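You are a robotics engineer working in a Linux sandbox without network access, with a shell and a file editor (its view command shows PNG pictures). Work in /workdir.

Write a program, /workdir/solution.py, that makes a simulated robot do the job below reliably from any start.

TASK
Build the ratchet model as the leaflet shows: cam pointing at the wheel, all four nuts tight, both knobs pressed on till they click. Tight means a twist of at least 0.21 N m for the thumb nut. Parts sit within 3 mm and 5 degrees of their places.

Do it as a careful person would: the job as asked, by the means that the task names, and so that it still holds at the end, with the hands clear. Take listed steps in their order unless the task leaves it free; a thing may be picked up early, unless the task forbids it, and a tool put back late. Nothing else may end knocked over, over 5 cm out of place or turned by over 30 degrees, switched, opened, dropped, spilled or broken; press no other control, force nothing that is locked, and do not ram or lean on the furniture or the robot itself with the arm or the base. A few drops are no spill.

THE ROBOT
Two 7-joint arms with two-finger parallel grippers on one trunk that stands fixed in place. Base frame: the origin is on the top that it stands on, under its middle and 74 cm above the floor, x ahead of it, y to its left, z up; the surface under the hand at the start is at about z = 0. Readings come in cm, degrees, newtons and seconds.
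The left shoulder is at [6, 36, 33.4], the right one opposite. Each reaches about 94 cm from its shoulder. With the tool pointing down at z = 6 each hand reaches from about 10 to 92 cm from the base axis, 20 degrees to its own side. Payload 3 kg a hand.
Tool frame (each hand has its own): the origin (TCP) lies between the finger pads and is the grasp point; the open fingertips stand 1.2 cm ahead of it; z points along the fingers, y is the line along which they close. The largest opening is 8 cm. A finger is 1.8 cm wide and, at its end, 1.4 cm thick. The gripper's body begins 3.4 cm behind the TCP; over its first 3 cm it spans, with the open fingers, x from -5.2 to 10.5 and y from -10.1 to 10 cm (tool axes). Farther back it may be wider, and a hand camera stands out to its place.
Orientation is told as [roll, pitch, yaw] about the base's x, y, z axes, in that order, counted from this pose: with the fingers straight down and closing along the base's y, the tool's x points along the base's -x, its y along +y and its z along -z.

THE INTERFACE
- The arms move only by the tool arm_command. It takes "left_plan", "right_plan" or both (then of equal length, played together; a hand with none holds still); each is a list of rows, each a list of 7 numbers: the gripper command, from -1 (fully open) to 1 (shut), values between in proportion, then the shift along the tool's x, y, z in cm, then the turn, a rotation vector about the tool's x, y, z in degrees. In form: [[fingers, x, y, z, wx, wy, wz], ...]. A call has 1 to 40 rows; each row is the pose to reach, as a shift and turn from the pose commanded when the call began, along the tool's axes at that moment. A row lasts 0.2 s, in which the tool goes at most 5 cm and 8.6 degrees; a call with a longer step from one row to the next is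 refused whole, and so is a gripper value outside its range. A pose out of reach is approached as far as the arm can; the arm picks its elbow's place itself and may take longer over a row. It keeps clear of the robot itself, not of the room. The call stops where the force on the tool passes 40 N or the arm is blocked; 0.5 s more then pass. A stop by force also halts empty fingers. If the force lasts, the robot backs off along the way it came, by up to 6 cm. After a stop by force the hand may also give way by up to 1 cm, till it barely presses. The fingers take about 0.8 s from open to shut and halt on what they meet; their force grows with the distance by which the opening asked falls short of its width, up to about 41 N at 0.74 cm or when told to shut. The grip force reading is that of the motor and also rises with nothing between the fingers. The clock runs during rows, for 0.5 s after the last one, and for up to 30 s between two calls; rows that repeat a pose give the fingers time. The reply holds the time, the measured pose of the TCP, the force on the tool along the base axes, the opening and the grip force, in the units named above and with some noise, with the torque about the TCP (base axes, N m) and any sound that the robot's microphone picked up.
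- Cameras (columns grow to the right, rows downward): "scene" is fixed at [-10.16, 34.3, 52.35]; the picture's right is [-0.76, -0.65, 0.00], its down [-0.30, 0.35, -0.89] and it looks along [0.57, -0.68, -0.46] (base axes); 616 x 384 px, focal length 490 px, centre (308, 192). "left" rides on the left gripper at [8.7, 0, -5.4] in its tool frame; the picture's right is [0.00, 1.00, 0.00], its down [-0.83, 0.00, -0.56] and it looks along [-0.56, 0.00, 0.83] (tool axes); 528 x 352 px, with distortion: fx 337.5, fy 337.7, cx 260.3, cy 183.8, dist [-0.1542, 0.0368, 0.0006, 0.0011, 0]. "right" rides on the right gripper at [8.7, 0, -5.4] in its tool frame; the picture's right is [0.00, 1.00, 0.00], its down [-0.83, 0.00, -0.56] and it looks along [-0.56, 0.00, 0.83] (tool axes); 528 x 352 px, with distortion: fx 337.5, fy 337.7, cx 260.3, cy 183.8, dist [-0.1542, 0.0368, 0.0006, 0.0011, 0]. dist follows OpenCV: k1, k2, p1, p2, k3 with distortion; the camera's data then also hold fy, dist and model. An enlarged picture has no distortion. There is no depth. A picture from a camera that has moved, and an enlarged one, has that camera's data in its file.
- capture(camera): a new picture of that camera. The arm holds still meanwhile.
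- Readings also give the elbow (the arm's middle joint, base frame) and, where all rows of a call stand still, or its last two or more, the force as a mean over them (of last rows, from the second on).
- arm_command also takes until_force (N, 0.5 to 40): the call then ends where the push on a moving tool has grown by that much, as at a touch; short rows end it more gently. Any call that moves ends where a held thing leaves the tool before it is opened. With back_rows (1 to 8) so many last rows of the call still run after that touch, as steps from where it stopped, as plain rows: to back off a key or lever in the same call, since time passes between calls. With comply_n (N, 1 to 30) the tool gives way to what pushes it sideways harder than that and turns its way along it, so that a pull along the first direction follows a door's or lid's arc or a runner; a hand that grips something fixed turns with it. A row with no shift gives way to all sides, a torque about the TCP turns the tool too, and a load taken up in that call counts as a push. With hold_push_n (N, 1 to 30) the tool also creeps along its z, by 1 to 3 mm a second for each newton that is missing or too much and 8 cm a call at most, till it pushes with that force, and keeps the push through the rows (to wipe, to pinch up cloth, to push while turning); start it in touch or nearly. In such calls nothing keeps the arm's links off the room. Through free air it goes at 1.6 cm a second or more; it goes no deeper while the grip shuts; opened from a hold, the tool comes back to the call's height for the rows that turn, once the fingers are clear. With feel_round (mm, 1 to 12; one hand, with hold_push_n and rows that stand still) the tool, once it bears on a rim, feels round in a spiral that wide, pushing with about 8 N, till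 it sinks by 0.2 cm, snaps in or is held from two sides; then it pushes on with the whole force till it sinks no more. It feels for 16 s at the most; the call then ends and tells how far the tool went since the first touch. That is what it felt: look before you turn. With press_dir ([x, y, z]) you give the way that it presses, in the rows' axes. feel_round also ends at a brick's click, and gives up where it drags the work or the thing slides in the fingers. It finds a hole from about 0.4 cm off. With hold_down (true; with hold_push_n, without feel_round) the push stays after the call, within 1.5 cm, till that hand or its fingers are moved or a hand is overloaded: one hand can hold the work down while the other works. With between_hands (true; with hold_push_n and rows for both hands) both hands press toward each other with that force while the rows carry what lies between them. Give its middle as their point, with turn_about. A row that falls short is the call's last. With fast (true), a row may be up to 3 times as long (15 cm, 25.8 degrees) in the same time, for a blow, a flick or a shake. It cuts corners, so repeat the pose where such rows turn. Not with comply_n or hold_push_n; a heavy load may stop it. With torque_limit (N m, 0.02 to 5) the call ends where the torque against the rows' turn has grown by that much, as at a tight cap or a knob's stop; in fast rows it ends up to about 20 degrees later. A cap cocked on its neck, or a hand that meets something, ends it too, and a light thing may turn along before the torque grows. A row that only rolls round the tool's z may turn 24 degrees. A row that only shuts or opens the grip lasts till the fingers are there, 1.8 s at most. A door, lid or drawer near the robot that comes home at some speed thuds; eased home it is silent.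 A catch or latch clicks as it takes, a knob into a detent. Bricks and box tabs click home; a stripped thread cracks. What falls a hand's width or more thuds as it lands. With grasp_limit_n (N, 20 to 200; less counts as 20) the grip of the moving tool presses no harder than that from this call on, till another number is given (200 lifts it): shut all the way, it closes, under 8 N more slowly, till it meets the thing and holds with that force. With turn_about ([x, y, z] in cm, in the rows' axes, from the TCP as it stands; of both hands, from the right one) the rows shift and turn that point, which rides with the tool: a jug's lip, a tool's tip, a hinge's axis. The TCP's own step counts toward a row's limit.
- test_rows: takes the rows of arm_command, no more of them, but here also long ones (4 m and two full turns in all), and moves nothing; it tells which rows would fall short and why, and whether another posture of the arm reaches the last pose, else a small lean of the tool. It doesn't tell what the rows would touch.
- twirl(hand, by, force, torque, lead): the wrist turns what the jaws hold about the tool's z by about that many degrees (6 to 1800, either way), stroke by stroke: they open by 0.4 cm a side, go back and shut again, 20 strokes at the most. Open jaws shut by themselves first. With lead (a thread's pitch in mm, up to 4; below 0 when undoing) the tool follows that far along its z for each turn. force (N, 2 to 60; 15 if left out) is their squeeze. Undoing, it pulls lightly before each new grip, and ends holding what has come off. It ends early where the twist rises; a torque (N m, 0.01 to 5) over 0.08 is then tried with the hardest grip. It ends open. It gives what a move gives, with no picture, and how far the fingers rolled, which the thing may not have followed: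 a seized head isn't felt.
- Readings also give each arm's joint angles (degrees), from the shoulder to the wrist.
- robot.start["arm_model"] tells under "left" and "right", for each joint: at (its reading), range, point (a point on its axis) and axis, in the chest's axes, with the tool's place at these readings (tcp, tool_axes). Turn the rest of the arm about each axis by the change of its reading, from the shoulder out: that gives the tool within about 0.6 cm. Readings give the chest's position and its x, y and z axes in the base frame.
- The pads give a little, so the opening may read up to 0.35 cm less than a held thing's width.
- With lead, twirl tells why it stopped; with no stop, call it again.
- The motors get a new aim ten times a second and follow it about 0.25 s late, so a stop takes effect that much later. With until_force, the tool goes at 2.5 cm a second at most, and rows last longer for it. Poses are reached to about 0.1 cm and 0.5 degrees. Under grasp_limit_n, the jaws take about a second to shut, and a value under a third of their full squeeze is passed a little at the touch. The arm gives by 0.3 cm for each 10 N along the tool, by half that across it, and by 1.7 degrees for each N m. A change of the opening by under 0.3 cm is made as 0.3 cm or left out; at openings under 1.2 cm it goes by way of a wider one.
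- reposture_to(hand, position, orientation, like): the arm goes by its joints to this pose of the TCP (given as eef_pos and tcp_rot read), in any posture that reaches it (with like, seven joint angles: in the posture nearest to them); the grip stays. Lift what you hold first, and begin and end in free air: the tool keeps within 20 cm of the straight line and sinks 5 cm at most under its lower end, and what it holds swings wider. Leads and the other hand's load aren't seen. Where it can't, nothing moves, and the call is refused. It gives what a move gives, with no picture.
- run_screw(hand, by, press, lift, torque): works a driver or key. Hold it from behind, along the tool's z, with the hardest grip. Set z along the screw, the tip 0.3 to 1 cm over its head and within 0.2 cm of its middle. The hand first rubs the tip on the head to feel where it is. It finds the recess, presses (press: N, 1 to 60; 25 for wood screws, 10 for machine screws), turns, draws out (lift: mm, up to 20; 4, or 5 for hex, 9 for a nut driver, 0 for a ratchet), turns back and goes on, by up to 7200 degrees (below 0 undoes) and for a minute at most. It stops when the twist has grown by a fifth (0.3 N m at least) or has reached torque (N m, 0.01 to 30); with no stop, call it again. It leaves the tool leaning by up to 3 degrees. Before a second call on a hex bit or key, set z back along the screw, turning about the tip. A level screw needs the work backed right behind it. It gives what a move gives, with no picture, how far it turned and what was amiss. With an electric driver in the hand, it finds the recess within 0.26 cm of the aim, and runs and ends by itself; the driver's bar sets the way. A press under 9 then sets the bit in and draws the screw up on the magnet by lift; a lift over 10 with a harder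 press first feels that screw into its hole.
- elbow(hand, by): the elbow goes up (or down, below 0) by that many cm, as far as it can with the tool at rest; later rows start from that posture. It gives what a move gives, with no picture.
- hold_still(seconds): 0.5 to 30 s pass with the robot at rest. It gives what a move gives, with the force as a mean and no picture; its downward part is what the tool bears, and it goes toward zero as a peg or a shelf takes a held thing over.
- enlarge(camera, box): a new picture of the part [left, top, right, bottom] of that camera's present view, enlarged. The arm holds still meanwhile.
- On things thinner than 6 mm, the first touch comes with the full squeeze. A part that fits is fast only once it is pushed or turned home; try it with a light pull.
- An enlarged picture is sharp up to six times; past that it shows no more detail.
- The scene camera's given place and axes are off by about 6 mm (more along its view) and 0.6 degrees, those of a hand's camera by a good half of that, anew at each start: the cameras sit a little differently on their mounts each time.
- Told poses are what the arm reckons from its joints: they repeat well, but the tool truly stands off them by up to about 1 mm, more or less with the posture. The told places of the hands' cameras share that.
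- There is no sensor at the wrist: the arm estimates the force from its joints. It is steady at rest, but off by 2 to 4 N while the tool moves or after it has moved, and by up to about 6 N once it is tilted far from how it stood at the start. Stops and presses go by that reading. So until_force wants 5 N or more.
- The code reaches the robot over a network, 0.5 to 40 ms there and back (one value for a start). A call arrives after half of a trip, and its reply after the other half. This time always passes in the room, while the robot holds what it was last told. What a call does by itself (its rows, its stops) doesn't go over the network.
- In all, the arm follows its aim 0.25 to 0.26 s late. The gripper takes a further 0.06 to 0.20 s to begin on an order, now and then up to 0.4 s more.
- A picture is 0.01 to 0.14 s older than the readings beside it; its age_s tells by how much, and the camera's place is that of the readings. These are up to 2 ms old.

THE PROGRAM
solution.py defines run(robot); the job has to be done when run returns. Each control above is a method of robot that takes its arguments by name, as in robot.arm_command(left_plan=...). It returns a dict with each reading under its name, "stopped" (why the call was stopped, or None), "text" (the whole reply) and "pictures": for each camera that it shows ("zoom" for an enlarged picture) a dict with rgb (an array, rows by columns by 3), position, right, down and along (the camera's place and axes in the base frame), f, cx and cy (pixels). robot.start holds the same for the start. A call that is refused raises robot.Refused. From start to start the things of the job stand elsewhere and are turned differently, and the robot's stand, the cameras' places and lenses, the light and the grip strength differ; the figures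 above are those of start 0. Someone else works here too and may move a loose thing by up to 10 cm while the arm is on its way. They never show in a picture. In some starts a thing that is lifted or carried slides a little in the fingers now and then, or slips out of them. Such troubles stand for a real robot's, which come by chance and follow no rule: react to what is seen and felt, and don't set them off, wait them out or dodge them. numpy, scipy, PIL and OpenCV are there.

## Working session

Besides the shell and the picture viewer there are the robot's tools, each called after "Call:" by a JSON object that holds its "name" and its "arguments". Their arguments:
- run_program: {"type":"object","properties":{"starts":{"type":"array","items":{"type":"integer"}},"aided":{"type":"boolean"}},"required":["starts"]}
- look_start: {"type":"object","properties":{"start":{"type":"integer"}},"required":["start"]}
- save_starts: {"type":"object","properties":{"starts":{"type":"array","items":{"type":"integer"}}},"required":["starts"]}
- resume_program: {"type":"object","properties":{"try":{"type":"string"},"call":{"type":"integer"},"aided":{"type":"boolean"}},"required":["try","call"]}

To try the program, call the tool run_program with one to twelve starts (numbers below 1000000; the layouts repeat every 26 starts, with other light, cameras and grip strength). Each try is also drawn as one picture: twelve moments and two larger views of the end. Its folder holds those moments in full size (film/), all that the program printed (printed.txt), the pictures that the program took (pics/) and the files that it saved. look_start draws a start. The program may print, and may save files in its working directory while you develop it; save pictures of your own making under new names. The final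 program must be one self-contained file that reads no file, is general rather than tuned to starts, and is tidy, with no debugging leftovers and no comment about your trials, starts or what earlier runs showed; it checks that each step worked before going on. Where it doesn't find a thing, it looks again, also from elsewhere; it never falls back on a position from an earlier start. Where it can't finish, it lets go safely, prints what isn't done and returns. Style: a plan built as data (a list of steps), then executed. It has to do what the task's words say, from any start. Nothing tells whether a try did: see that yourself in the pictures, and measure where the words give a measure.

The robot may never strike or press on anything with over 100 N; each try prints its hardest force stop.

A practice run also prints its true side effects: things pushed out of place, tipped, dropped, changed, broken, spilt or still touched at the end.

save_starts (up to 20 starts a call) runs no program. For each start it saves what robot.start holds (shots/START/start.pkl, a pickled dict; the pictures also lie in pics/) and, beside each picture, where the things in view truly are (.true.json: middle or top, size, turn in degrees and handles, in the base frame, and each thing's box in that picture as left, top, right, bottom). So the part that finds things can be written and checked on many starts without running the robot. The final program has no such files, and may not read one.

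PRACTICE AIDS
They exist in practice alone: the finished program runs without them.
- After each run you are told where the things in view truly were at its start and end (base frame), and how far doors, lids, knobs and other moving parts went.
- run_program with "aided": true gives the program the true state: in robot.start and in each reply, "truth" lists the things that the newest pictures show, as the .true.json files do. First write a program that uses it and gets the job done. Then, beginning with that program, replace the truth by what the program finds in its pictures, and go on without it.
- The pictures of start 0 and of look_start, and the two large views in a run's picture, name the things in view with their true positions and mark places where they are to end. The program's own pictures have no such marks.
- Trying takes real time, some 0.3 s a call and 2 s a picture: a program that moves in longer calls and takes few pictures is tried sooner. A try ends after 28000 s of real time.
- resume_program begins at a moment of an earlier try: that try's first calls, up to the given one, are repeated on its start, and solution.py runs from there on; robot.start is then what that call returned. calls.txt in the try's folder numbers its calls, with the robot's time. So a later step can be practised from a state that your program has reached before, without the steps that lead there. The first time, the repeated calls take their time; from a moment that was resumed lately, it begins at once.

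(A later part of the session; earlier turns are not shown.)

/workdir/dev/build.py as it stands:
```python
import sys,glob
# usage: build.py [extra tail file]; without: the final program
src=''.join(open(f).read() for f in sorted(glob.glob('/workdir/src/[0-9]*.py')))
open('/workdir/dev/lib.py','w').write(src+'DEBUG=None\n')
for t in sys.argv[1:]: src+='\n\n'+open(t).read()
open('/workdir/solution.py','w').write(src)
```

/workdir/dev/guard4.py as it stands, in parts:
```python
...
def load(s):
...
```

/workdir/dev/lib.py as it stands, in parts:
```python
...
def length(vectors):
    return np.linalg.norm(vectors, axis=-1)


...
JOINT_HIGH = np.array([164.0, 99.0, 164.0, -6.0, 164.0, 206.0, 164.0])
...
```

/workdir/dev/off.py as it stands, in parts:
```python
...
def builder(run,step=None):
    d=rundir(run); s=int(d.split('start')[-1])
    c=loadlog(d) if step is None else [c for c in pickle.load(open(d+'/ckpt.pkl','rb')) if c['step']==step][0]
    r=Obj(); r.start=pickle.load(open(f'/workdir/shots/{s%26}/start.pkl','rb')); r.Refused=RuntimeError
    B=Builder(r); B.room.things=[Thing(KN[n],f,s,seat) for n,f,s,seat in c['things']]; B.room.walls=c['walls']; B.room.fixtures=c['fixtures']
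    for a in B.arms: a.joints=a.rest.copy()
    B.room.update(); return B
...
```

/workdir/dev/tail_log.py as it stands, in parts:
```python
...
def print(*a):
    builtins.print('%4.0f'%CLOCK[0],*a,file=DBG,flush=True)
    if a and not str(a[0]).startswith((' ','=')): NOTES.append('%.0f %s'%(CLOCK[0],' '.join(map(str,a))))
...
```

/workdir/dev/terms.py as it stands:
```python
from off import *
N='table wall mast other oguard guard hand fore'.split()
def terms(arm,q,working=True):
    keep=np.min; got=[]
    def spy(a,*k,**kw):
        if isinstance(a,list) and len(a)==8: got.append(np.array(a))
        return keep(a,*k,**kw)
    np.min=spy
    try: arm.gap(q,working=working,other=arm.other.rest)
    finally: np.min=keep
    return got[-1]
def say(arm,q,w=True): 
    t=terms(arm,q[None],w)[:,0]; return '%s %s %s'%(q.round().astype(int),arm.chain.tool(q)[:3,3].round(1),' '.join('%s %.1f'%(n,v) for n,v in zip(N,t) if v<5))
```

```bash
cd /workdir/dev; export OMP_NUM_THREADS=1 OPENBLAS_NUM_THREADS=1; cat > _a.py <<'E'
from terms import *
JOINT_HIGH[5]=213
import collections
for s in (13,11,3,21):
    B=builder('061_start%d'%s,1); arm=B.arms[0]; O=pickle.load(open('/workdir/runs/062_start%d/guard.pkl'%s,'rb'))
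    print('==',s,len(O),collections.Counter(o.get('err','ok')[:40] for o in O))
    for o in O:
        if 'err' in o and o['legs']: l=o['legs'][-1]; print(' E',say(arm,l[1],False),'| from',l[0].round().astype(int),'goal' if np.abs(l[1]-o['q']).max()<1 else '')
        elif 'got' in o and np.abs(o['got']-o['q']).max()>3: print(' D',say(arm,o['q'],False),(o['got']-o['q']).round())
        if 'merr' in o: print(' M',say(arm,o['got'],False),o['merr'], 'down' in o)
    hi=[o for o in O if o['q'][5]>206]; print(' q6>206:',len(hi),'ok',sum('got' in o for o in hi),'down',sum('down' in o for o in hi))
    dv=np.array([np.abs(o['down'][0]-o['down'][1]).max() for o in O if 'down' in o]); er=np.array([length(o['up'][2][:3]) for o in O if 'up' in o])
    print(' follow dev',np.percentile(dv,[50,90,100]),'err',np.percentile(er,[50,90,100]),[o['down'][2][:60] for o in O if 'down' in o and o['down'][2]])
E
python3 _a.py | cut -c1-230
```

```text
== 13 134 Counter({'ok': 122, 'reposture_to was refused: it found no wa': 12})
 D [ 155  -19 -102 -162  125  203 -141] [ 24.1 -21.5   8.6] table 2.7 guard 2.6 [-3. -4.  4. -2. -7.  3.  7.]
 D [  79   -7  -92 -158  162  203   93] [ 26.9 -43.3  11.8] table 3.9 guard 1.1 [-1. -2.  3. -1. -5.  1.  7.]
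 E [  27  -16  -18 -174  161  190   57] [ 23.7 -35.3  11.3] table 4.3 guard 2.0 | from [  36  -18  -21 -173  153  191   66] goal
 E [-152   23  140 -171  151  210 -132] [ 20.2 -43.   14.8] guard 0.3 hand 4.6 | from [-144   19  129 -165  150  211 -135] goal
 D [  -9   15   91 -162  139  203 -162] [ 14.  -16.1  10.4] table 3.1 guard 1.2 [-1.  1.  1. -1. -3.  1.  4.]
 D [ 157  -18 -107 -153  141  208   99] [ 26.6 -19.3  10.9] table 4.7 guard 4.7 [-2. -1.  3. -1. -3.  1.  4.]
 D [ -19    9   42 -171  106  210 -135] [ 27.3 -43.   10.4] table 4.5 guard 2.4 [ 4. -0. -4.  0.  1. -1. -0.]
 E [  52   19 -108 -159 -145  212  -99] [ 22.4 -52.   14.7] guard 0.9 | from [  50   18 -105 -156 -138  212 -102] goal
 D [  25  -28  -84 -158  139  206   15] [ 18.2 -58.   12.4] guard 1.6 [-0. -2.  1. -1. -3.  1.  4.]
 D [-123  -37   86 -167   15  120   -3] [ 12.8 -55.9  12.6] guard 1.0 [ 0.  3. -2. -0. -4.  1.  3.]
 D [-106   17  137 -165  156  210  147] [ 23.1 -29.6  15. ] guard 1.1 hand 4.7 [ 4.  1. -3. -0. -3.  1.  4.]
 D [ -11   30   81 -163  110  212   69] [ 19.6 -15.9   8.3] table 1.2 guard 3.0 [ 4. -6. -3.  1.  7. -5. -6.]
 D [-156   11  134 -165  161  204  -60] [ 21.9 -45.   12.8] guard 1.8 [ 13.   4.  -9.  -1. -10.   1.  13.]
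 D [-139  -47   95 -169   70  129  -21] [ 13.2 -59.6   7.7] table 4.6 guard 1.4 [-0.  3. -0. -0. -2.  3.  2.]
 D [ 122  -13 -113 -150  153  208 -144] [ 33.  -35.7  12.1]  [-6. -3.  8. -1. -8.  1. 10.]
 D [  36   50  -86 -168   77  119 -162] [ 13.9 -59.7   7.5] table 4.5 guard 1.8 [-1. -3. -0. -0. -1.  3.  0.]
 D [-133  -12   47 -164 -160  205 -159] [ 10.1 -54.3  13.4] guard 1.3 hand 3.6 [ 3.  1. -3.  0. -2. -0.  2.]
 D [ 120  -21  -99 -166  115  203  144] [ 27.8 -34.2   7.8] table 3.0 guard 1.1 [ 5.  5. -5.  2.  9. -4. -9.]
 D [-128   17   96 -158  143  209  -78] [ 22.9 -52.3  12.8] table 4.8 guard 1.9 [ 0.  3.  1. -1. -5.  1.  6.]
 D [-141   10   81 -159  152  201  138] [ 13.6 -56.5  10.5] guard 2.2 [ 1. -1. -2.  0.  3. -1. -3.]
 D [ -56   14   51 -147  154  206 -138] [ 33.5 -42.3  10.8]  [-2.  1.  3. -0. -3.  0.  3.]
 D [   7   12  -67 -154 -150  203  -90] [ 21.3 -55.3  10.5] guard 3.7 [ 3.  1. -4. -1.  3.  0. -4.]
 E [-118  -18   45 -169 -151  207  153] [ 14.3 -50.5  13.7] guard 0.5 hand 3.9 | from [-118  -16   36 -166 -148  207  146] goal
 E [ -98   86  -58 -164   61  116   46] [ -4.9 -14.6   8.2] table 2.0 guard 4.4 hand 3.7 | from [-101   84  -62 -160   52  116   42] 
 D [  42  -12  -76 -157  156  208 -150] [ 23.  -51.5  13.7] guard 1.2 [ 2. -3. -0. -1. -7.  1.  8.]
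 D [ 129  -14 -125 -152  151  203 -126] [ 32.1 -38.1   9.8]  [-8. -3. 10. -1. -9.  1. 10.]
 D [-117   24   83 -153  154  210  -39] [ 25.8 -48.5  12.2] table 4.0 guard 3.2 [-0.  1.  1. -0. -2.  1.  3.]
 D [  29   19   27 -151  145  207 -135] [ 24.2 -21.2   7.1] table 2.2 [-4.  1.  5. -1. -3.  1.  4.]
 D [  76   87  -75 -166   60   85  -30] [ 14.1 -49.9  10.4] table 4.4 guard 2.0 [-1. -4. -1. -0. -2.  4.  2.]
 D [ 125  -86  -92 -145  -59   60   90] [ 27.9 -23.1  13.1] guard 3.9 [ 0.  6. -0. -0.  2.  4. -2.]
 E [  97   -4  -57 -165  161  198   92] [ 22.3 -26.8  10.6] guard 1.6 | from [  90   -4  -50 -164  160  198   89] 
 D [  47   94  -80 -168  101   89  -33] [ 15.7 -62.9   8.6] guard 2.6 [-1. -4. -1.  0. -2.  3. -1.]
 D [-123  -17   79 -159 -145  209 -162] [ 25.3 -48.2  13.1] table 4.8 guard 1.4 [ 1.  2.  0.  1. -3. -1.  4.]
 D [  23   21  -62 -150 -136  207  162] [ 31.  -49.3   9.2] table 4.8 guard 4.6 [ 3.  1. -3. -1.  3.  1. -4.]
 D [ 133  -10  151 -157 -162  195 -126] [ 13.5 -56.8   7.6] guard 3.9 [ 4. -0. -5. -0.  4.  0. -5.]
 E [  68  -17  -77 -165 -162  203  -69] [ 24.5 -27.6  14.6] guard 0.4 hand 3.6 | from [  68  -18  -72 -165 -160  204  -73] goal
 D [-147   11  117 -158  159  209   21] [ 23.6 -49.6  14.6] guard 1.6 [ 5.  3. -3. -1. -6.  1.  8.]
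 E [ -91   24  141 -169  159  185  -64] [ 20.4 -15.2  14.4] guard 2.7 | from [ -94   23  144 -168  148  188  -40] 
 D [-108  -50   72 -171   53  122  -15] [ 19.8 -57.   14.2] guard 0.8 [ 2.  4. -3. -1. -4.  3.  3.]
 E [ 105    4  -77 -165 -163  195   33] [ 20.8 -25.8   9. ] guard 0.6 | from [  82    2  -56 -162 -164  192   41] goal
 D [ 110  -13 -105 -149  153  210   45] [ 33.1 -37.4  13.3] guard 3.5 [-3. -2.  4. -1. -4.  1.  4.]
 D [ 113    1  163 -163 -162  208 -105] [ 13.2 -51.7  12.7] guard 0.8 hand 4.1 [ 18.   0. -18.   0.  -1.  -0.   1.]
 D [  98  -21  -87 -160  134  210    6] [ 29.5 -37.   11.8] table 4.8 guard 1.5 [-0. -2.  1. -1. -3.  1.  3.]
 D [  -1   10   55 -161  132  206 -159] [ 26.3 -25.1  10.2] guard 2.5 [-4.  0.  4. -1. -2.  0.  2.]
 D [ -93   27   99 -165  124  212  -51] [ 27.5 -39.9  11.5] table 4.5 guard 0.7 [ -1.  -6.  -0.   2.   9.  -4. -10.]
 D [-146   14  101 -155  153  211  -30] [ 20.2 -55.6  14.5] guard 1.2 [ 1.  2.  0. -1. -4.  1.  5.]
 D [ 144   30  -97 -157 -153  198   87] [ 27.4 -20.1  13.3] guard 1.8 [ 0.  2. -1. -1.  5.  0. -6.]
 D [  77  -52 -100 -153  162  199  -30] [ 34.8 -32.5  13.6] guard 3.4 [-0. -1.  2. -1. -6.  0.  7.]
 D [-154  -24  107 -150 -155  211  -39] [ 22.8 -54.   11.5] table 3.8 guard 2.9 [ 1. -2. -2. -0.  3.  1. -4.]
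 D [  57   -3  -16 -170  135  182  -87] [ 26.5 -26.6   8.6] table 4.8 guard 0.6 [-4. -0.  6. -1. -4. -0.  5.]
 E [ 128  -13  -56 -165  154  204 -132] [ 14.9 -19.8  12.5] guard 0.5 hand 4.1 | from [ 121  -10  -52 -164  147  202 -123] goal
 D [ -86   27   98 -167  121  211  -63] [ 27.1 -37.5  10.9] guard 0.4 [-0. -3. -0.  1.  5. -2. -5.]
 E [  73   27 -132 -170 -150  178   51] [ 16.5 -61.2  14.2] guard 0.6 | from [  67   23 -130 -166 -149  178   46] goal
 D [ 112    9 -161 -165  159  206  162] [ 12.1 -53.7  14.4] guard 0.4 hand 3.4 [-14.   1.  12.   1.   4.  -0.  -6.]
 D [  12   15  -40 -159 -145  205 -147] [ 24.3 -39.4   7.9] table 2.2 guard 1.8 [-4. -1.  4.  0. -3. -1.  3.]
 D [ -71   22   87 -169  113  204   -6] [ 26.8 -36.4   8. ] table 1.4 guard 0.5 [ 1. -2. -1.  0.  3. -2. -3.]
 D [ -63   59   89 -166  108  204   30] [ 23.2 -17.3   9.5] table 3.2 guard 1.5 [ 1. -4. -0.  1.  6. -4. -5.]
 D [ -96  -67   99 -167   43  122  -42] [ 22.8 -55.4  13.1] guard 1.7 [-1.  4. -1. -0. -4.  3.  3.]
 D [  -9   21   66 -157  125  203  150] [ 24.6 -18.7   7.6] table 2.2 [ 3. -1. -4.  1.  4. -1. -5.]
 D [-128  -14  156 -149 -163  199  153] [ 28.5 -21.6   8. ] table 2.9 [ 17.  -2. -21.  -2.  17.   1. -21.]
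 E [-148   15  145 -170  158  203   36] [ 21.  -39.5  12.8] table 4.7 guard 0.6 hand 4.4 | from [-140   17  135 -165  154  210   38] goal
 D [-118  -13  117 -153 -152  204  -39] [ 31.3 -32.9  10.7] table 3.9 guard 5.0 [ 3. -1. -3. -0.  3.  0. -4.]
 D [ 142   -9 -125 -165  142  193   36] [ 25.5 -34.9   7. ] table 2.7 guard 0.5 [-5. -1.  6. -1. -5.  0.  6.]
 D [  88  -28  -86 -166  117  212  138] [ 27.4 -41.2  10.3] table 2.9 guard 0.6 [ 0.  4. -1.  1.  5. -3. -5.]
 D [ 122  -45  -71 -168  -53  120   75] [ 17.8 -12.2  14.1] guard 0.8 [-2.  4.  3. -0.  4.  3. -2.]
 D [ 149   -9  119 -164 -146  194  -18] [  9.8 -55.1   7.7] table 4.7 guard 0.5 [ 3. -0. -4. -1.  3.  0. -4.]
 q6>206: 64 ok 61 down 31
 follow dev [0.71 4.04 7.57] err [0.06 0.09 0.11] []
== 11 138 Counter({'ok': 128, 'reposture_to was refused: it found no wa': 10})
 D [   4   17   44 -147  150  204 -132] [ 28.  -17.8   9. ] table 4.7 [-4.  1.  4. -1. -3.  1.  3.]
 E [ -16   -8   60 -168 -158  161   46] [ 28.8 -17.7   8.9] table 3.6 guard 1.2 | from [ -16   -5   57 -166 -155  161   40] 
 D [ -89   26  128 -171  122  203   93] [ 26.9 -26.9  13.4] wall 2.2 guard 0.7 [-3. -2.  2.  1.  5. -2. -5.]
 D [ -61  -49  103 -159   44  103    3] [ 23.8 -29.1   8.3] table 2.1 mast 0.9 guard 4.2 [-1.  3.  0. -0. -2.  2.  2.]
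 D [ -49  -46   85 -164   65   86   39] [ 20.2 -19.6  12.2] mast 2.1 guard 2.4 [ 1.  5. -2. -0. -2.  4.  2.]
 D [ 145  -12  -99 -149  156  211  -36] [ 27.2 -19.   14.3] guard 4.0 [-3. -4.  4. -1. -6.  1.  7.]
 D [-112   13  105 -157  153  209   24] [ 28.2 -42.5  14. ] wall 2.1 guard 1.0 [ 2.  3. -1. -1. -5.  1.  6.]
 E [ -99   21  136 -168  151  210  -93] [ 21.6 -28.8  14.9] wall 4.8 guard 0.3 hand 2.7 | from [ -95   18  130 -161  145  207  -78] goal
 D [ -97   -9   94 -163 -151  198   51] [ 25.6 -33.7   9.7] table 3.5 guard 0.7 [ 2. -1. -3. -1.  4.  0. -5.]
 D [ -20  -18   -4 -174 -157  196  -15] [ 23.7 -37.1  13.3] wall 2.7 guard 2.9 [-2. -0.  1. -1.  2. -0. -4.]
 D [ -92   13   90 -155  152  208    0] [ 29.9 -40.8  13. ] wall 2.5 guard 1.2 [ 0.  1.  0. -0. -3.  1.  3.]
 D [  79   17  -33 -167  122  207 -141] [ 28.5 -38.7  11.9] guard 1.8 [-4. -1.  4. -1. -2.  1.  2.]
 D [ 103  -22  -86 -165  124  207  156] [ 27.6 -35.7  10.2] wall 1.0 guard 0.7 [  1.   6.  -3.   2.  11.  -4. -12.]
 D [  81   58  -86 -153   56   80   18] [ 29.  -36.9  11.8]  [-0. -3.  0. -0. -1.  3.  1.]
 D [ 122   -8 -100 -149  163  210  -78] [ 31.5 -28.3  14.6] guard 3.5 [-3. -4.  6. -1. -7.  1.  8.]
 E [ 117  -17  -56 -164  149  209  -66] [ 18.7 -21.3  14. ] guard 0.6 hand 4.5 | from [ 110  -16  -48 -163  149  209  -58] goal
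 D [ -51  -16   33 -166 -161  208  -30] [ 23.1 -38.7  14.8] wall 2.6 guard 0.7 [-2. -1.  1. -0.  2.  0. -3.]
 D [-102  -15  125 -149 -150  205  114] [ 29.7 -21.8  10.3] table 2.5 [ 5. -2. -7. -1.  6.  1. -6.]
 E [ 162    9 -134 -169 -129  204   93] [ 17.5 -18.3  12.5] guard 0.9 | from [ 154   10 -123 -167 -128  206   96] goal
 D [ -45   14   88 -151  153  212  -33] [ 27.8 -20.9  14.6] guard 3.4 [-0.  2.  2. -1. -4.  1.  4.]
 D [ -22   11   41 -163  151  203   54] [ 21.8 -36.    8.4] table 3.2 guard 0.9 [-3.  0.  3. -0. -2.  0.  2.]
 D [ -78    4  123 -156 -161  207  -60] [ 17.5 -15.   14.6] guard 2.7 [ 7.  1. -6.  0. -2. -0.  3.]
 D [  49   -2  -28 -159  163  213   18] [ 24.6 -34.3  14.3] guard 2.6 [-8.  0.  8.  0.  0.  0. -1.]
 D [ -75  -21  113 -149 -138  209  153] [ 24.8 -14.4  10.5] guard 4.7 [ 3. -2. -5. -1.  5.  2. -6.]
 E [ 110  -19  -54 -165  148  210 -117] [ 19.9 -23.1  14.3] guard 0.3 hand 3.2 | from [ 105  -18  -50 -164  141  209 -115] goal
 D [ -86  -82   99 -173   77   89  -18] [ 20.6 -45.9   8.6] table 4.3 wall 1.9 guard 0.9 [-1.  5. -1. -0. -2.  5.  1.]
 D [  66  -13  -82 -160  149  206   36] [ 25.7 -46.   12.1] wall 1.0 guard 0.9 [ 0. -1.  0. -0. -3.  1.  4.]
 D [ -87   -9  119 -150 -162  207   24] [ 26.8 -19.9  12.4]  [ 2. -1. -3. -0.  3.  0. -4.]
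 D [ -45   15  123 -160  155  210   69] [ 13.8 -16.4  15. ] guard 1.3 [ 3.  1. -2. -1. -3.  0.  4.]
 D [  68  -14  -58 -161  157  197 -141] [ 30.3 -33.   13.2] wall 3.8 guard 2.4 [ 2. -2.  0. -1. -7.  0.  8.]
 D [ -65  -25   64 -172   27  149  -27] [ 32.8 -44.8  11.9] guard 0.9 [ 3.  1. -4. -1. -3.  1.  2.]
 D [ -98  -52   85 -159 -143  208   96] [ 26.8 -49.5  14.7] wall 2.6 guard 1.7 [ 0. -2. -1. -1.  3.  1. -4.]
 D [ -45   27   81 -166  107  208   84] [ 27.3 -28.2   7.5] table 0.7 guard 1.9 [ 3. -5. -3.  1.  6. -5. -5.]
 E [ 102   10 -118 -162 -158  205  -87] [ 25.9 -38.7  12.8] wall 2.4 guard 0.4 hand 3.8 | from [ 101   18 -111 -158 -152  206  -92] goal
 D [   2    2  -10 -160 -139  197  -60] [ 31.2 -30.1  11. ] table 3.0 [ 21.   0. -21.  -0.   2.   0.  -2.]
 D [ 127  -24 -125 -150  129  205  159] [ 34.4 -40.8   7.1] table 3.1 wall 0.5 [-2. -1.  3. -1. -3.  1.  3.]
 D [-125   15  133 -165  156  208   81] [ 24.5 -36.8  14.2] wall 3.9 guard 1.2 [ 5.  2. -3. -1. -4.  1.  6.]
 D [ -98  -43   72 -168 -126  204   57] [ 26.1 -48.3  13.2] wall 1.8 guard 0.3 [ 1.  2.  0.  1. -5. -2.  5.]
 E [  -6   -2   27 -172  -79  187   75] [ 28.1 -16.3   9.9] table 4.7 guard 1.3 | from [ -18   -6   33 -170  -88  186   87] 
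 D [ 115  -21 -108 -160  122  204 -150] [ 30.  -38.8   7.9] table 2.9 wall 1.1 guard 3.7 [ 2.  2. -3.  1.  4. -1. -5.]
 D [  90   29  -91 -153 -145  211   99] [ 31.9 -36.   13.5] guard 3.2 [-0.  2. -1. -1.  3.  1. -4.]
 D [ -36   24  104 -161  147  204    9] [ 15.1 -14.8  12.8] guard 1.2 [ 0.  1.  1. -1. -3.  0.  4.]
 D [ 125  -16 -137 -147  153  204 -138] [ 32.7 -45.2   9.3] wall 1.5 [-8. -2. 10. -1. -8.  1.  9.]
 E [-128   20  141 -170  141  173   56] [ 33.6 -28.   13.2] wall 3.0 guard 2.4 | from [-122   20  137 -166  139  176   58] 
 D [-115   14  137 -165  158  207 -108] [ 23.7 -31.9  14. ] guard 0.4 hand 3.2 [ 4.  1. -3. -0. -2.  1.  3.]
 D [ -98   -4  105 -161 -152  208 -111] [ 22.7 -27.2  12.2] table 4.0 guard 0.4 [ 4. -1. -5. -0.  3.  1. -4.]
 D [-144   13  127 -165  155  205   48] [ 22.5 -44.5  12.8] wall 1.4 guard 0.7 [ 3.  1. -2. -1. -3.  0.  4.]
 E [ 104   13 -110 -159 -153  209  -84] [ 27.9 -34.1  13.9] guard 0.6 | from [ 101   13 -104 -158 -151  209  -88] 
 D [ 132  -28 -111 -156  116  209 -138] [ 32.9 -32.5   7.3] table 4.3 wall 2.9 [-4. -4.  4. -1. -6.  3.  5.]
 D [ 117   19  -85 -152 -143  212  159] [ 25.3 -17.6  13.2] guard 3.6 [ 1.  1. -2. -1.  3.  1. -3.]
 D [ -70   -9  109 -159 -155  200 -150] [ 20.8 -19.9  10. ] table 2.8 guard 2.0 [ 4. -1. -5. -1.  3. -0. -4.]
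 D [ 135  -31  -94 -153  143  212  -18] [ 25.5 -20.   12.1] guard 3.1 [-1. -2.  1. -1. -3.  1.  4.]
 D [ -59  -10  114 -148 -161  210  -75] [ 19.7 -12.   13.6] guard 3.5 [ 3. -1. -4. -0.  2.  0. -2.]
 D [-153   22  150 -172   10  136   84] [ 30.8 -31.6  13.7] wall 3.8 [ 11.   3. -14.  -0. -10.   1.   7.]
 D [  37    5  -51 -156  157  195  117] [ 29.9 -48.7  11. ] wall 1.4 [-7. -1.  8. -1. -5.  0.  6.]
 D [-141  -20  158 -156  128  212 -150] [ 30.3 -46.6  11.5]  [ 4. -1. -5.  1.  2. -1. -2.]
 D [  64   20  -63 -152 -135  205 -159] [ 32.5 -30.    8.9] table 3.1 guard 3.5 [-3. -1.  4.  1. -3. -1.  3.]
 D [ 129  -20 -108 -150  138  210  -18] [ 33.7 -31.2  11.2] table 3.7 wall 4.9 [-3. -2.  4. -1. -5.  1.  6.]
 D [-121  -17  112 -153 -140  206   42] [ 32.2 -35.4  10.1] guard 3.4 [ 3. -2. -4. -1.  4.  1. -5.]
 D [  95  -10  -63 -159   26  119   72] [ 22.9 -14.5  14.1]  [-4.  1.  4.  0.  1. -1. -1.]
 D [ -54  -15   88 -158 -144  207  153] [ 22.4 -19.5  12. ] guard 2.1 [ 1. -3. -2. -1.  5.  1. -6.]
 D [-145  -15  135 -155 -150  210   36] [ 26.5 -34.6   9.5] table 3.9 wall 4.5 [ 6. -2. -7. -1.  4.  1. -5.]
 D [   2  -10  -23 -172   70  136   69] [ 32.9 -36.3  11.1] wall 0.5 [ 3. -0. -3. -0. -0.  0.  0.]
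 E [ 159   47  -76 -164 -158  180  111] [ 25.4 -18.7   9.4] table 1.5 mast 2.5 guard 1.0 | from [ 158   38  -83 -158 -148  178  106] goal
 D [ -22    7   54 -162  126  183  -96] [ 31.5 -27.1   7.3] table 0.7 [-1.  1.  0.  1.  4.  1. -5.]
 D [  37    6  -51 -167 -155  191  -24] [ 22.9 -37.1   7.3] table 2.0 wall 4.0 guard 1.1 [-14.  -1.  18.   1.  -9.  -0.  13.]
 D [ -82  -14   86 -155 -152  210  120] [ 29.9 -30.5  13.7] guard 2.3 [-1. -3. -1. -1.  5.  1. -6.]
 D [-104  -28   89 -162 -137  203   90] [ 27.2 -41.4  10. ] wall 4.1 guard 0.9 [ 0. -2. -1. -1.  4.  1. -4.]
 D [ -56  -12   89 -160 -147  203  147] [ 21.6 -20.9  11. ] table 3.9 guard 1.4 [ 1. -3. -3. -1.  6.  1. -7.]
 D [  78  -17  -68 -169  -43  120   45] [ 26.4 -34.8   9.9] wall 2.2 guard 1.5 [-4.  2.  4. -0.  2.  1. -1.]
 q6>206: 68 ok 64 down 24
 follow dev [ 0.83  5.88 34.31] err [0.06 0.1  0.14] []
== 3 141 Counter({'ok': 130, 'reposture_to was refused: it found no wa': 9, 'the right arm was stopped on its way': 2})
 D [-157   16  135 -167  154  207  -81] [ 20.7 -45.6  13.9] wall 4.6 guard 0.6 hand 3.3 [ 7.  3. -4. -1. -6.  1.  7.]
 D [  64  -16  -97 -166  126  200 -141] [ 19.7 -51.5   8.3] wall 1.7 guard 0.6 [-2. -3.  3. -1. -6.  2.  6.]
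 D [ 145  -18 -109 -150  143  209 -102] [ 30.8 -24.1  11.5]  [-4. -4.  6. -1. -8.  2.  8.]
 E [ 139   22  -45 -173  120  198 -135] [ 24.6 -25.4  11.2] table 2.8 guard 0.4 hand 4.8 | from [ 129   21  -45 -171  109  200 -133] goal
 D [  96  -17  -85 -164  135  204 -159] [ 26.8 -37.3  10.3] guard 0.4 hand 4.9 [-0. -5.  2. -2. -8.  3.  9.]
 E [ -98  -27  100 -170  139  158  112] [ 30.6 -48.3   7.5] guard 1.2 | from [ -97  -27   99 -170  138  159  106] 
 D [-134  -12  144 -151 -160  201   21] [ 30.7 -28.5   9. ] table 3.4 [ 6. -1. -8. -1.  5.  0. -6.]
 E [  53  -16  -44 -170  141  203   46] [ 24.1 -39.2  12.6] guard 0.7 hand 4.1 | from [  50  -16  -40 -170  133  204   42] 
 D [  65   54  -85 -156 -158  203  117] [ 23.  -56.5  14.8] wall 2.3 guard 2.6 [ 0.  2. -2. -1.  5.  1. -6.]
 D [ -64  -18   98 -159 -135  206   75] [ 22.5 -18.7  10.4] table 4.6 guard 1.1 [ 1. -2. -2. -1.  4.  1. -4.]
 D [ -86    7  141 -173  -36  131   39] [ 19.4 -23.2   8.1] table 0.5 guard 2.9 [ 6.  1. -7.  0. -2. -1.  1.]
 D [  69  -10  -83 -159  156  204 -162] [ 26.3 -44.3  12.1] guard 0.8 [ 0. -3.  2. -1. -8.  1.  9.]
 D [-162   17  135 -166  154  209 -111] [ 20.4 -47.2  14.7] wall 2.2 guard 1.2 hand 3.8 [ 9.  4. -6. -1. -7.  2.  9.]
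 D [-123  -14  135 -154 -152  211 -138] [ 25.2 -26.5  10.4] table 2.2 guard 4.8 [ 5. -1. -6. -1.  4.  1. -5.]
 E [ 101  -12  -40 -163  164  208  -15] [ 17.2 -20.3  14.5] guard 0.9 hand 3.0 | from [  92  -11  -33 -162  164  208  -12] goal
 D [-133   13  136 -171  -65  120   27] [ 30.  -43.2  11.6] guard 2.2 [ 7.  2. -8.  0. -1. -2.  1.]
 D [  93  -20 -118 -153  133  205  -18] [ 27.7 -52.1   8.5] wall 0.8 [-4. -3.  5. -1. -6.  2.  7.]
 D [ 125  -23  -98 -166  114  205   60] [ 27.9 -31.8   8. ] table 2.7 guard 1.2 [-1. -1.  1. -1. -3.  1.  3.]
 D [ 111  -13  -79 -159  151  206    3] [ 26.7 -27.8  12.7] table 4.9 guard 0.6 [-0. -1.  1. -1. -3.  0.  3.]
 D [ -30   22   64 -154  127  205  153] [ 30.8 -26.2   7.9] table 4.0 [ 2. -1. -2.  1.  3. -1. -3.]
 D [ 115  -32  -73 -162  159  202   -9] [ 18.6 -17.1  14.8] guard 0.3 [ 1. -2.  1. -1. -5.  1.  6.]
 D [-151  -18  142 -148 -149  201  -36] [ 34.  -36.2   7.5] table 2.4 [  9.  -2. -12.  -2.  11.   2. -12.]
 D [  90   21  -96 -159 -136  211  150] [ 29.6 -32.9  12.7] guard 1.4 [-0.  3. -0. -1.  4.  2. -4.]
 D [ 119  -25 -107 -162  112  205   24] [ 30.3 -37.2   7.1] table 1.9 guard 3.3 [-2. -2.  2. -1. -4.  2.  3.]
 D [  78   -8  -79 -152  164  210   69] [ 30.7 -38.8  15. ] guard 2.1 [ 1. -2.  1. -1. -4.  0.  5.]
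 D [-119   12  150 -168  134  204  -27] [ 28.  -34.   13.8] guard 2.3 [ 9.  2. -8. -1. -5.  2.  6.]
 D [  85   11  -41 -157 -153  196  156] [ 19.6 -18.    7.7] table 2.4 guard 3.6 [ 6.  1. -7. -1.  5.  0. -6.]
 D [-113    6  105 -169    8  133   57] [ 25.7 -35.    7.7] table 2.6 guard 0.9 [ 4.  2. -5. -0. -3.  0.  2.]
 D [ -56  -17   97 -151 -147  212  102] [ 23.1 -15.1  13.6] guard 4.5 [ 1. -2. -2. -1.  4.  1. -4.]
 D [ 105   14 -105 -157 -153  210  102] [ 29.  -32.3  14.3] guard 1.2 [-2.  2.  0. -1.  4.  1. -5.]
 D [ 158  -13 -108 -146  156  212   63] [ 27.1 -16.4  14.4]  [-2. -1.  3. -1. -3.  0.  4.]
 D [ -54   32  108 -170  103  209  111] [ 25.8 -19.5  12. ] guard 0.5 [-5. -9.  6.  2. 11. -8. -9.]
 D [ -93  -15  105 -150 -150  209  150] [ 31.3 -26.6  12.8] table 4.9 [ 4. -4. -5. -1.  8.  2. -8.]
 D [ -45   25   97 -167   96  205  126] [ 28.7 -18.8  10.5] guard 1.4 [-2. -6.  3.  1.  5. -6. -3.]
 D [  80  -20 -103 -162  123  204 -141] [ 24.5 -50.4   8.4] wall 1.6 guard 2.7 [ 2.  2. -3.  1.  4. -1. -4.]
 D [ 120  -19  -88 -166  125  204  -93] [ 26.  -30.3   9.4] table 1.5 guard 0.3 [-1. -3.  2. -1. -5.  2.  6.]
 D [ 107   23  -67 -157 -121  205 -150] [ 21.3 -15.    7.4] table 2.3 guard 0.5 [-4. -3.  5.  1. -6. -2.  7.]
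 D [  62   25  -37 -159  145  205 -156] [ 25.5 -44.1  10.1] guard 0.4 [-5. -2.  6. -1. -5.  1.  6.]
 D [ -62   -8  124 -159 -158  198 -126] [ 13.4 -15.9   9.1] table 2.6 guard 3.2 [ 3. -1. -4. -1.  3.  0. -4.]
 D [-147  -24  120 -151 -128  206  -36] [ 33.4 -43.6   7.8] table 3.9 wall 3.5 guard 3.8 [ 2. -1. -3. -1.  3.  1. -4.]
 D [ -46   19   94 -159  139  209  -90] [ 25.  -22.1  12.4] table 4.7 guard 1.9 [-0.  3.  1. -1. -5.  2.  6.]
 D [  86  -15 -107 -159  139  202   72] [ 25.6 -48.6   9.3] wall 4.3 guard 3.4 [-3. -1.  3. -1. -4.  1.  5.]
 D [ 106  -16 -104 -154  143  207  159] [ 31.2 -39.5  11.2] guard 3.7 [-1. -1.  2. -0. -3.  1.  3.]
 D [-149  -16  137 -147 -153  204   78] [ 34.4 -38.2   9.2] table 4.4 [ 7. -2. -9. -1.  8.  1. -9.]
 D [ 106   10 -130 -160 -163  207   54] [ 25.6 -42.   14. ] wall 4.0 guard 1.9 [-4.  1.  3. -0.  3.  0. -4.]
 D [ -96   12  132 -164  159  206   84] [ 22.8 -27.3  13.6] guard 1.5 [ 4.  1. -3. -0. -2.  0.  3.]
 D [  -7   15   75 -153  148  207 -117] [ 19.5 -14.   11.7] guard 4.7 [-3.  2.  4. -1. -4.  1.  4.]
 D [  71  -12  -22 -165 -162  204  135] [ 13.2 -17.5  14.9] guard 2.4 [-6.  1.  4. -0.  3.  0. -4.]
 D [ -82   31  117 -168  114  211  -75] [ 30.1 -27.9  14.3] wall 4.5 guard 0.7 [-6. -6.  5.  1.  8. -5. -8.]
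 E [-133   26 -128  -68  120  156   35] [-24.8   1.6 106.3]  | from [-124   24 -122  -61  114  159   37] 
 E [-105   34 -155  -99   22  202  -36] [ -8.5  -5.6 106. ]  | from [-110   39 -157 -101   30  203  -32] 
 E [ -93    7 -101  -79   41  193  -23] [-50.5 -19.8  95.9]  | from [-110   39 -157 -101   30  203  -32] 
 E [-112   11 -106  -96    0  202  -51] [-48.6  -5.1  85.9]  | from [-106   38 -153 -100   29  204  -30] 
 D [ 122  -22 -115 -157  122  204  -45] [ 31.7 -38.9   7.2] table 2.1 [-4. -2.  4. -1. -5.  2.  6.]
 E [-146   21  136 -169  150  211  -84] [ 21.6 -42.4  14.9] guard 0.4 hand 2.6 | from [-143   20  136 -168  142  210  -81] goal
 D [ -22   26   84 -164  114  209   39] [ 21.9 -19.2   8.6] table 3.6 guard 2.2 [ 2. -4. -2.  1.  6. -3. -5.]
 D [ -63   15  102 -155  150  212  -81] [ 27.3 -24.2  14.6] guard 2.0 [ 1.  3.  0. -1. -5.  1.  6.]
 E [ 136   50  -65 -167  160  160  142] [ 33.4 -25.4   7.6] table 1.5 mast 2.6 guard 1.4 | from [ 133   51  -64 -161  161  165  138] 
 D [ 131   20  -99 -157 -140  213 -144] [ 23.2 -19.   13.9] guard 1.8 [ 1. -2. -1.  0. -3. -1.  3.]
 D [ 136  -11  -91 -158  152  204  -63] [ 24.2 -22.7  11.7] table 3.6 guard 1.4 [-0. -2.  2. -1. -5.  1.  6.]
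 D [ -33   14   85 -168  128  197  129] [ 22.  -24.7   8.1] table 0.8 guard 0.4 [ 1. -1. -2.  1.  2. -0. -3.]
 D [-108  -12   89 -154 -155  209  114] [ 30.3 -40.7  13.7] guard 2.5 [ 0. -3. -2. -1.  5.  1. -6.]
 E [  28  -13  -37 -170  159  202   84] [ 20.8 -41.3  12.3] guard 1.3 hand 4.7 | from [  28  -13  -37 -168  158  202   75] goal
 q6>206: 67 ok 65 down 34
 follow dev [0.88 5.87 7.37] err [0.06 0.1  0.15] ['stopped in row 2 (right hand): the force on the tool changed']
== 21 140 Counter({'ok': 133, 'reposture_to was refused: it found no wa': 7})
 D [ -89   -9   67 -166 -124  204  -81] [ 30.1 -34.4  12.2] table 4.6 guard 1.1 [ 3.  1. -3.  0. -2. -1.  2.]
 D [ 106  -10 -125 -158  151  210 -138] [ 21.8 -47.6  11. ] table 3.2 guard 3.4 [-8. -2.  9. -1. -4.  1.  5.]
 D [ 102   18 -129 -164   54  109   63] [ 32.3 -39.5  14.9] guard 4.0 [-5.  2.  6.  0.  2. -2. -1.]
 D [ -13   17   93 -168   99  206  -12] [ 20.7 -12.6  10.6] guard 1.2 [-1. -3.  1.  0.  3. -3. -2.]
 D [-159  -19   60 -164 -121  206  -36] [ 11.  -62.4  14.2] guard 2.0 [ 6.  4. -5.  2. -8. -3.  8.]
 D [ -86   13  141 -164  162  207   24] [ 18.6 -22.2  14.4] guard 2.8 [ 5.  1. -3. -1. -4.  0.  5.]
 D [-120  -11  143 -153 -159  199  -24] [ 27.4 -24.    8.7]  [ 6. -1. -8. -1.  6.  1. -7.]
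 D [ -55  -11  109 -149 -158  210  114] [ 19.5 -12.3  13.5]  [ 5. -3. -6. -1.  6.  1. -7.]
 D [ -63   21   83 -155  135  210 -132] [ 31.6 -32.6  11.5] table 3.4 guard 3.9 [-1.  3.  2. -1. -4.  1.  5.]
 D [  93   14 -122 -171   41  124   48] [ 24.7 -42.8   9.6] table 4.1 guard 1.4 [-5.  2.  6.  0.  3. -2. -2.]
 D [ -91    8  118 -158  164  207 -159] [ 26.6 -28.1  14. ] guard 1.8 [ 10.   5.  -6.  -1. -11.   1.  14.]
 D [  65   73  -82 -155 -120  212   87] [ 26.1 -55.2  10.1] table 2.3 guard 0.5 [-1. -3.  1.  1. -4. -2.  4.]
 D [ 110  -54  -92 -157  -30  105  102] [ 23.3 -19.3  14.1] guard 3.3 [ 0.  4.  1. -0.  3.  2. -3.]
 D [  75   12  -60 -151 -156  205 -162] [ 30.2 -26.1  11.3]  [-4. -1.  5.  0. -3. -0.  3.]
 D [-136  -10  133 -155 -159  200   -9] [ 29.8 -34.5   9.4] table 3.5 [ 7. -1. -9. -1.  5.  1. -6.]
 D [-146   -4  160 -151  163  213    0] [ 30.4 -35.8  14.5]  [ 7. -0. -6. -0.  0. -0. -0.]
 D [  54  -29 -113 -150  143  208  -36] [ 18.7 -57.6   8.4] table 4.6 [-3. -3.  4. -1. -5.  1.  6.]
 D [  41   78  -84 -165   64   82   -9] [ 11.6 -52.6  10.2] guard 2.4 [-0. -4. -1. -0. -1.  3.  2.]
 D [-102    7  158 -161  -15  131   36] [ 23.1 -13.   12.4] table 4.8 [ 8.  1. -8. -0. -2. -0.  1.]
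 D [-132   13   61 -155  159  212   66] [  9.9 -55.   11.6] guard 4.4 [-3.  1.  3. -0. -2.  0.  2.]
 D [  60   91  -86 -157   68   65   -3] [ 22.9 -49.7  10.9] table 3.4 guard 4.5 [-0. -5. -0. -0. -2.  4.  2.]
 D [ -54   22   98 -167  125  207  147] [ 24.4 -26.3  10.4] table 3.1 guard 0.6 [-0. -5. -1.  1.  8. -3. -9.]
 D [-142   -4   93 -161 -134  191  -18] [ 29.3 -51.   10.4] table 3.0 guard 0.5 [ 4. -1. -5. -1.  3.  0. -4.]
 D [-130   18   91 -164  132  204  159] [ 18.7 -53.2  10. ] table 2.5 guard 1.4 [  1.  -4.  -3.   2.   9.  -2. -11.]
 D [ 116  -15 -100 -155  145  207  -81] [ 30.8 -33.5  11.6] guard 3.1 [-3. -3.  5. -1. -7.  2.  8.]
 D [ 132   25 -100 -156 -155  210  111] [ 26.2 -24.3  14.6] guard 1.2 [-1.  3. -1. -1.  5.  1. -6.]
 D [  64  -23 -115 -149  133  209   66] [ 19.4 -61.5   9.6] table 4.4 [-2. -2.  3. -0. -4.  1.  4.]
 D [-136   12   85 -155  153  206  -93] [ 17.8 -56.9  12.2] table 4.9 guard 2.8 [-2.  2.  2. -1. -4.  0.  4.]
 D [  49   10 -131 -161 -163  206  150] [ 10.9 -55.5  13.7] guard 1.8 [-13.   4.   9.  -1.  10.   1. -13.]
 E [ -17  -13  -45 -164  151  206   -4] [ 11.2 -55.7  13.9] guard 1.1 hand 3.5 | from [ -18  -13  -40 -164  150  206  -10] 
 D [ 126  -23  -93 -167  114  206  144] [ 26.5 -29.8   8.4] table 0.6 guard 0.4 [ 1.  3. -1.  0.  3. -2. -3.]
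 D [-156  -22  109 -153 -132  208   51] [ 28.3 -51.7   9.9] table 2.1 guard 2.7 [ 2. -2. -2. -1.  3.  1. -3.]
 D [ -23   10   89 -151  160  211 -105] [ 19.2 -13.6  14.8] guard 3.3 [-1.  3.  3. -1. -6.  1.  7.]
 D [   2   24  -29 -154  142  212 -156] [ 15.4 -57.7  10.8] guard 3.9 [-3. -1.  4. -0. -2.  1.  3.]
 D [ 113  -33  -71 -169  -54  130   54] [ 22.2 -14.8  11.9] guard 0.6 [-3.  3.  3. -0.  3.  2. -2.]
 D [  -1   32  -80 -152 -137  210  105] [ 11.  -61.2  10.2] table 5.0 guard 2.8 [ 1.  1. -2. -1.  3.  1. -3.]
 D [ 113  -13 -162 -152  157  208 -147] [ 16.3 -55.9   9.3] table 4.8 [-19.  -2.  21.  -2. -10.   2.  11.]
 E [ -44  -54  105 -149 -162  212  138] [ 27.3 -23.6  13.2] mast 1.3 guard 4.0 | from [ -42  -52  101 -150 -157  212  134] goal
 D [-133   28   87 -165  115  211  129] [ 17.1 -56.1   9.2] table 2.8 guard 2.0 [ 2. -5. -2.  2.  7. -4. -7.]
 D [ -86   21  101 -163  134  209 -117] [ 27.5 -36.   11.9] table 3.9 guard 0.7 [-1. -2.  0.  1.  3. -1. -4.]
 D [ -41   10  103 -157  159  207 -138] [ 19.2 -17.5  13.3] guard 1.3 [ 3.  4. -0. -1. -8.  1. 10.]
 D [ 113  -10 -100 -154  156  207  126] [ 30.7 -33.6  12.5] table 4.9 guard 2.9 [-2. -1.  2. -0. -3.  0.  3.]
 E [ 136   17 -146 -171 -147  180   45] [ 29.9 -39.5  11.4] table 4.6 guard 2.1 | from [ 134   16 -144 -169 -141  179   48] 
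 E [  90   12 -131 -165 -157  204  -24] [ 21.4 -45.8  12.9] guard 0.7 | from [  93   13 -132 -166 -153  202  -18] goal
 D [ 139    4  -56 -160  160  204   -6] [ 15.5 -17.5  11.7] guard 0.8 hand 4.5 [-6. -0.  7. -0. -2.  0.  2.]
 D [  58   16  -87 -163 -152  191   78] [ 24.5 -46.9   8.5] table 3.7 guard 0.5 [ 1.  0. -2. -1.  4. -0. -5.]
 E [ -83   -4  -25 -172 -123  208 -104] [ 16.  -55.1  14.2] guard 1.2 | from [ -77   -4  -25 -171 -114  208  -96] 
 D [  85  -26  -39 -173  -43  104   36] [ 22.7 -28.2  15. ] guard 2.4 [-3.  1.  4. -0.  1.  1. -1.]
 D [ 163  -18 -136 -147  148  203  -27] [ 32.9 -26.8   8.5] table 4.5 [-6. -2.  8. -1. -8.  1.  8.]
 D [ -10   10  -69 -149 -161  209  162] [ 14.3 -61.7  13.4]  [  9.   6. -14.  -2.  14.   2. -16.]
 D [ 155   32  -99 -158 -161  205  111] [ 23.4 -20.1  14.7] guard 0.7 [-0.  1. -1. -0.  3.  0. -4.]
 D [ -40  -23   65 -170   47  115   45] [ 23.1 -25.1  10.9] table 4.7 guard 1.5 [ 3.  2. -3. -0. -2.  2.  1.]
 D [-136  -11  120 -149 -159  207 -144] [ 32.8 -40.1  12.2] table 4.4 [ 4. -1. -5. -1.  3.  0. -4.]
 D [  29  -56  -94 -164  -30  121  117] [ 29.1 -46.2  13.6] guard 1.1 [ 0.  4.  1. -0.  4.  2. -3.]
 D [  77   40  -90 -155 -142  207   93] [ 30.6 -45.5  12.4] guard 2.9 [ 0.  1. -1. -1.  3.  0. -3.]
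 D [-161   20  140 -173   12  128   75] [ 26.9 -35.8  12.7] table 4.7 guard 3.7 [  8.   3. -10.  -0.  -6.   1.   4.]
 D [   7  -25 -139 -163 -130  210 -123] [ 11.8 -58.9  13.5] guard 2.3 [-4. -2.  4.  1. -4. -1.  4.]
 D [ -22   61   82 -152  -59   90   81] [ 16.  -12.5   9.2] table 3.4 mast 3.6 guard 1.9 [ 1. -3. -0. -0.  2.  2. -2.]
 D [ -15   17   67 -150  144  208  -57] [ 26.3 -17.5  11. ] table 5.0 [-2.  1.  3. -1. -3.  0.  3.]
 D [ -39  -28   76 -168   45  138   12] [ 31.3 -25.1  10.6] table 4.8 guard 1.3 [ 2.  2. -2. -0. -3.  2.  2.]
 D [ -67  -28   99 -156 -144  211  135] [ 24.  -24.   10.6] guard 2.8 [ 1. -3. -2. -1.  4.  2. -5.]
 E [-157   12  121 -165  153  204  -36] [ 18.9 -49.6  12.2] table 4.2 guard 0.4 hand 4.7 | from [-148   15  114 -164  142  204  -26] goal
 D [ -96   13  141 -167  160  204   39] [ 19.8 -26.1  13.2] guard 1.9 [ 7.  1. -5. -1. -5.  1.  6.]
 D [-149   -8  115 -159 -159  211 -138] [ 22.5 -42.1  11.8] guard 2.0 [ 4. -1. -4. -0.  2.  0. -2.]
 E [  44  -25  -48 -168  145  202   48] [ 26.7 -39.4  14.2] guard 1.2 | from [  42  -24  -45 -168  136  202   48] goal
 D [ -41   15   89 -160  142  204  -12] [ 23.8 -22.8  10.8] guard 1.8 [-0.  1.  2. -1. -3.  1.  4.]
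 D [-125  -87   89 -166   66   84  -24] [ 15.1 -55.9  13.3] guard 2.0 [ 0.  6. -1. -1. -3.  5.  2.]
 D [  42  -35  -95 -157  124  208 -159] [ 20.6 -58.2   9.5] guard 3.6 [-1. -4.  2. -1. -6.  3.  6.]
 D [-107  -11  127 -155 -159  212   36] [ 22.8 -26.1  11.4] table 4.1 [ 6. -2. -7. -0.  3.  1. -4.]
 D [-138  -17  136 -148 -148  203   -3] [ 34.2 -33.1   8.6] table 1.2 [ 5. -1. -6. -1.  5.  1. -6.]
 D [ 118  -10 -149 -155  163  197   39] [ 24.7 -49.7   8.4] table 0.9 [-6. -1.  7. -0. -5.  0.  7.]
 D [-129   24   86 -172   77  207  159] [ 20.9 -59.8   8.5] table 2.8 guard 0.7 [-10. -31.  17.   4.  29. -30. -17.]
 q6>206: 69 ok 67 down 37
 follow dev [0.69 3.63 9.47] err [0.06 0.09 0.15] []
```

```bash
cd /workdir && wc -l src/* && cat build.py && cat src/1_basics.py src/2_parts.py
```

```text
   100 src/1_basics.py
   176 src/2_parts.py
    75 src/3_room.py
   370 src/4_arm.py
   148 src/5_views.py
   234 src/6_fitting.py
   115 src/6_fitting_b.py
   291 src/7_scene.py
   303 src/8_planner.py
   593 src/9_job.py
  2405 totalcat: build.py: No such file or directory
```

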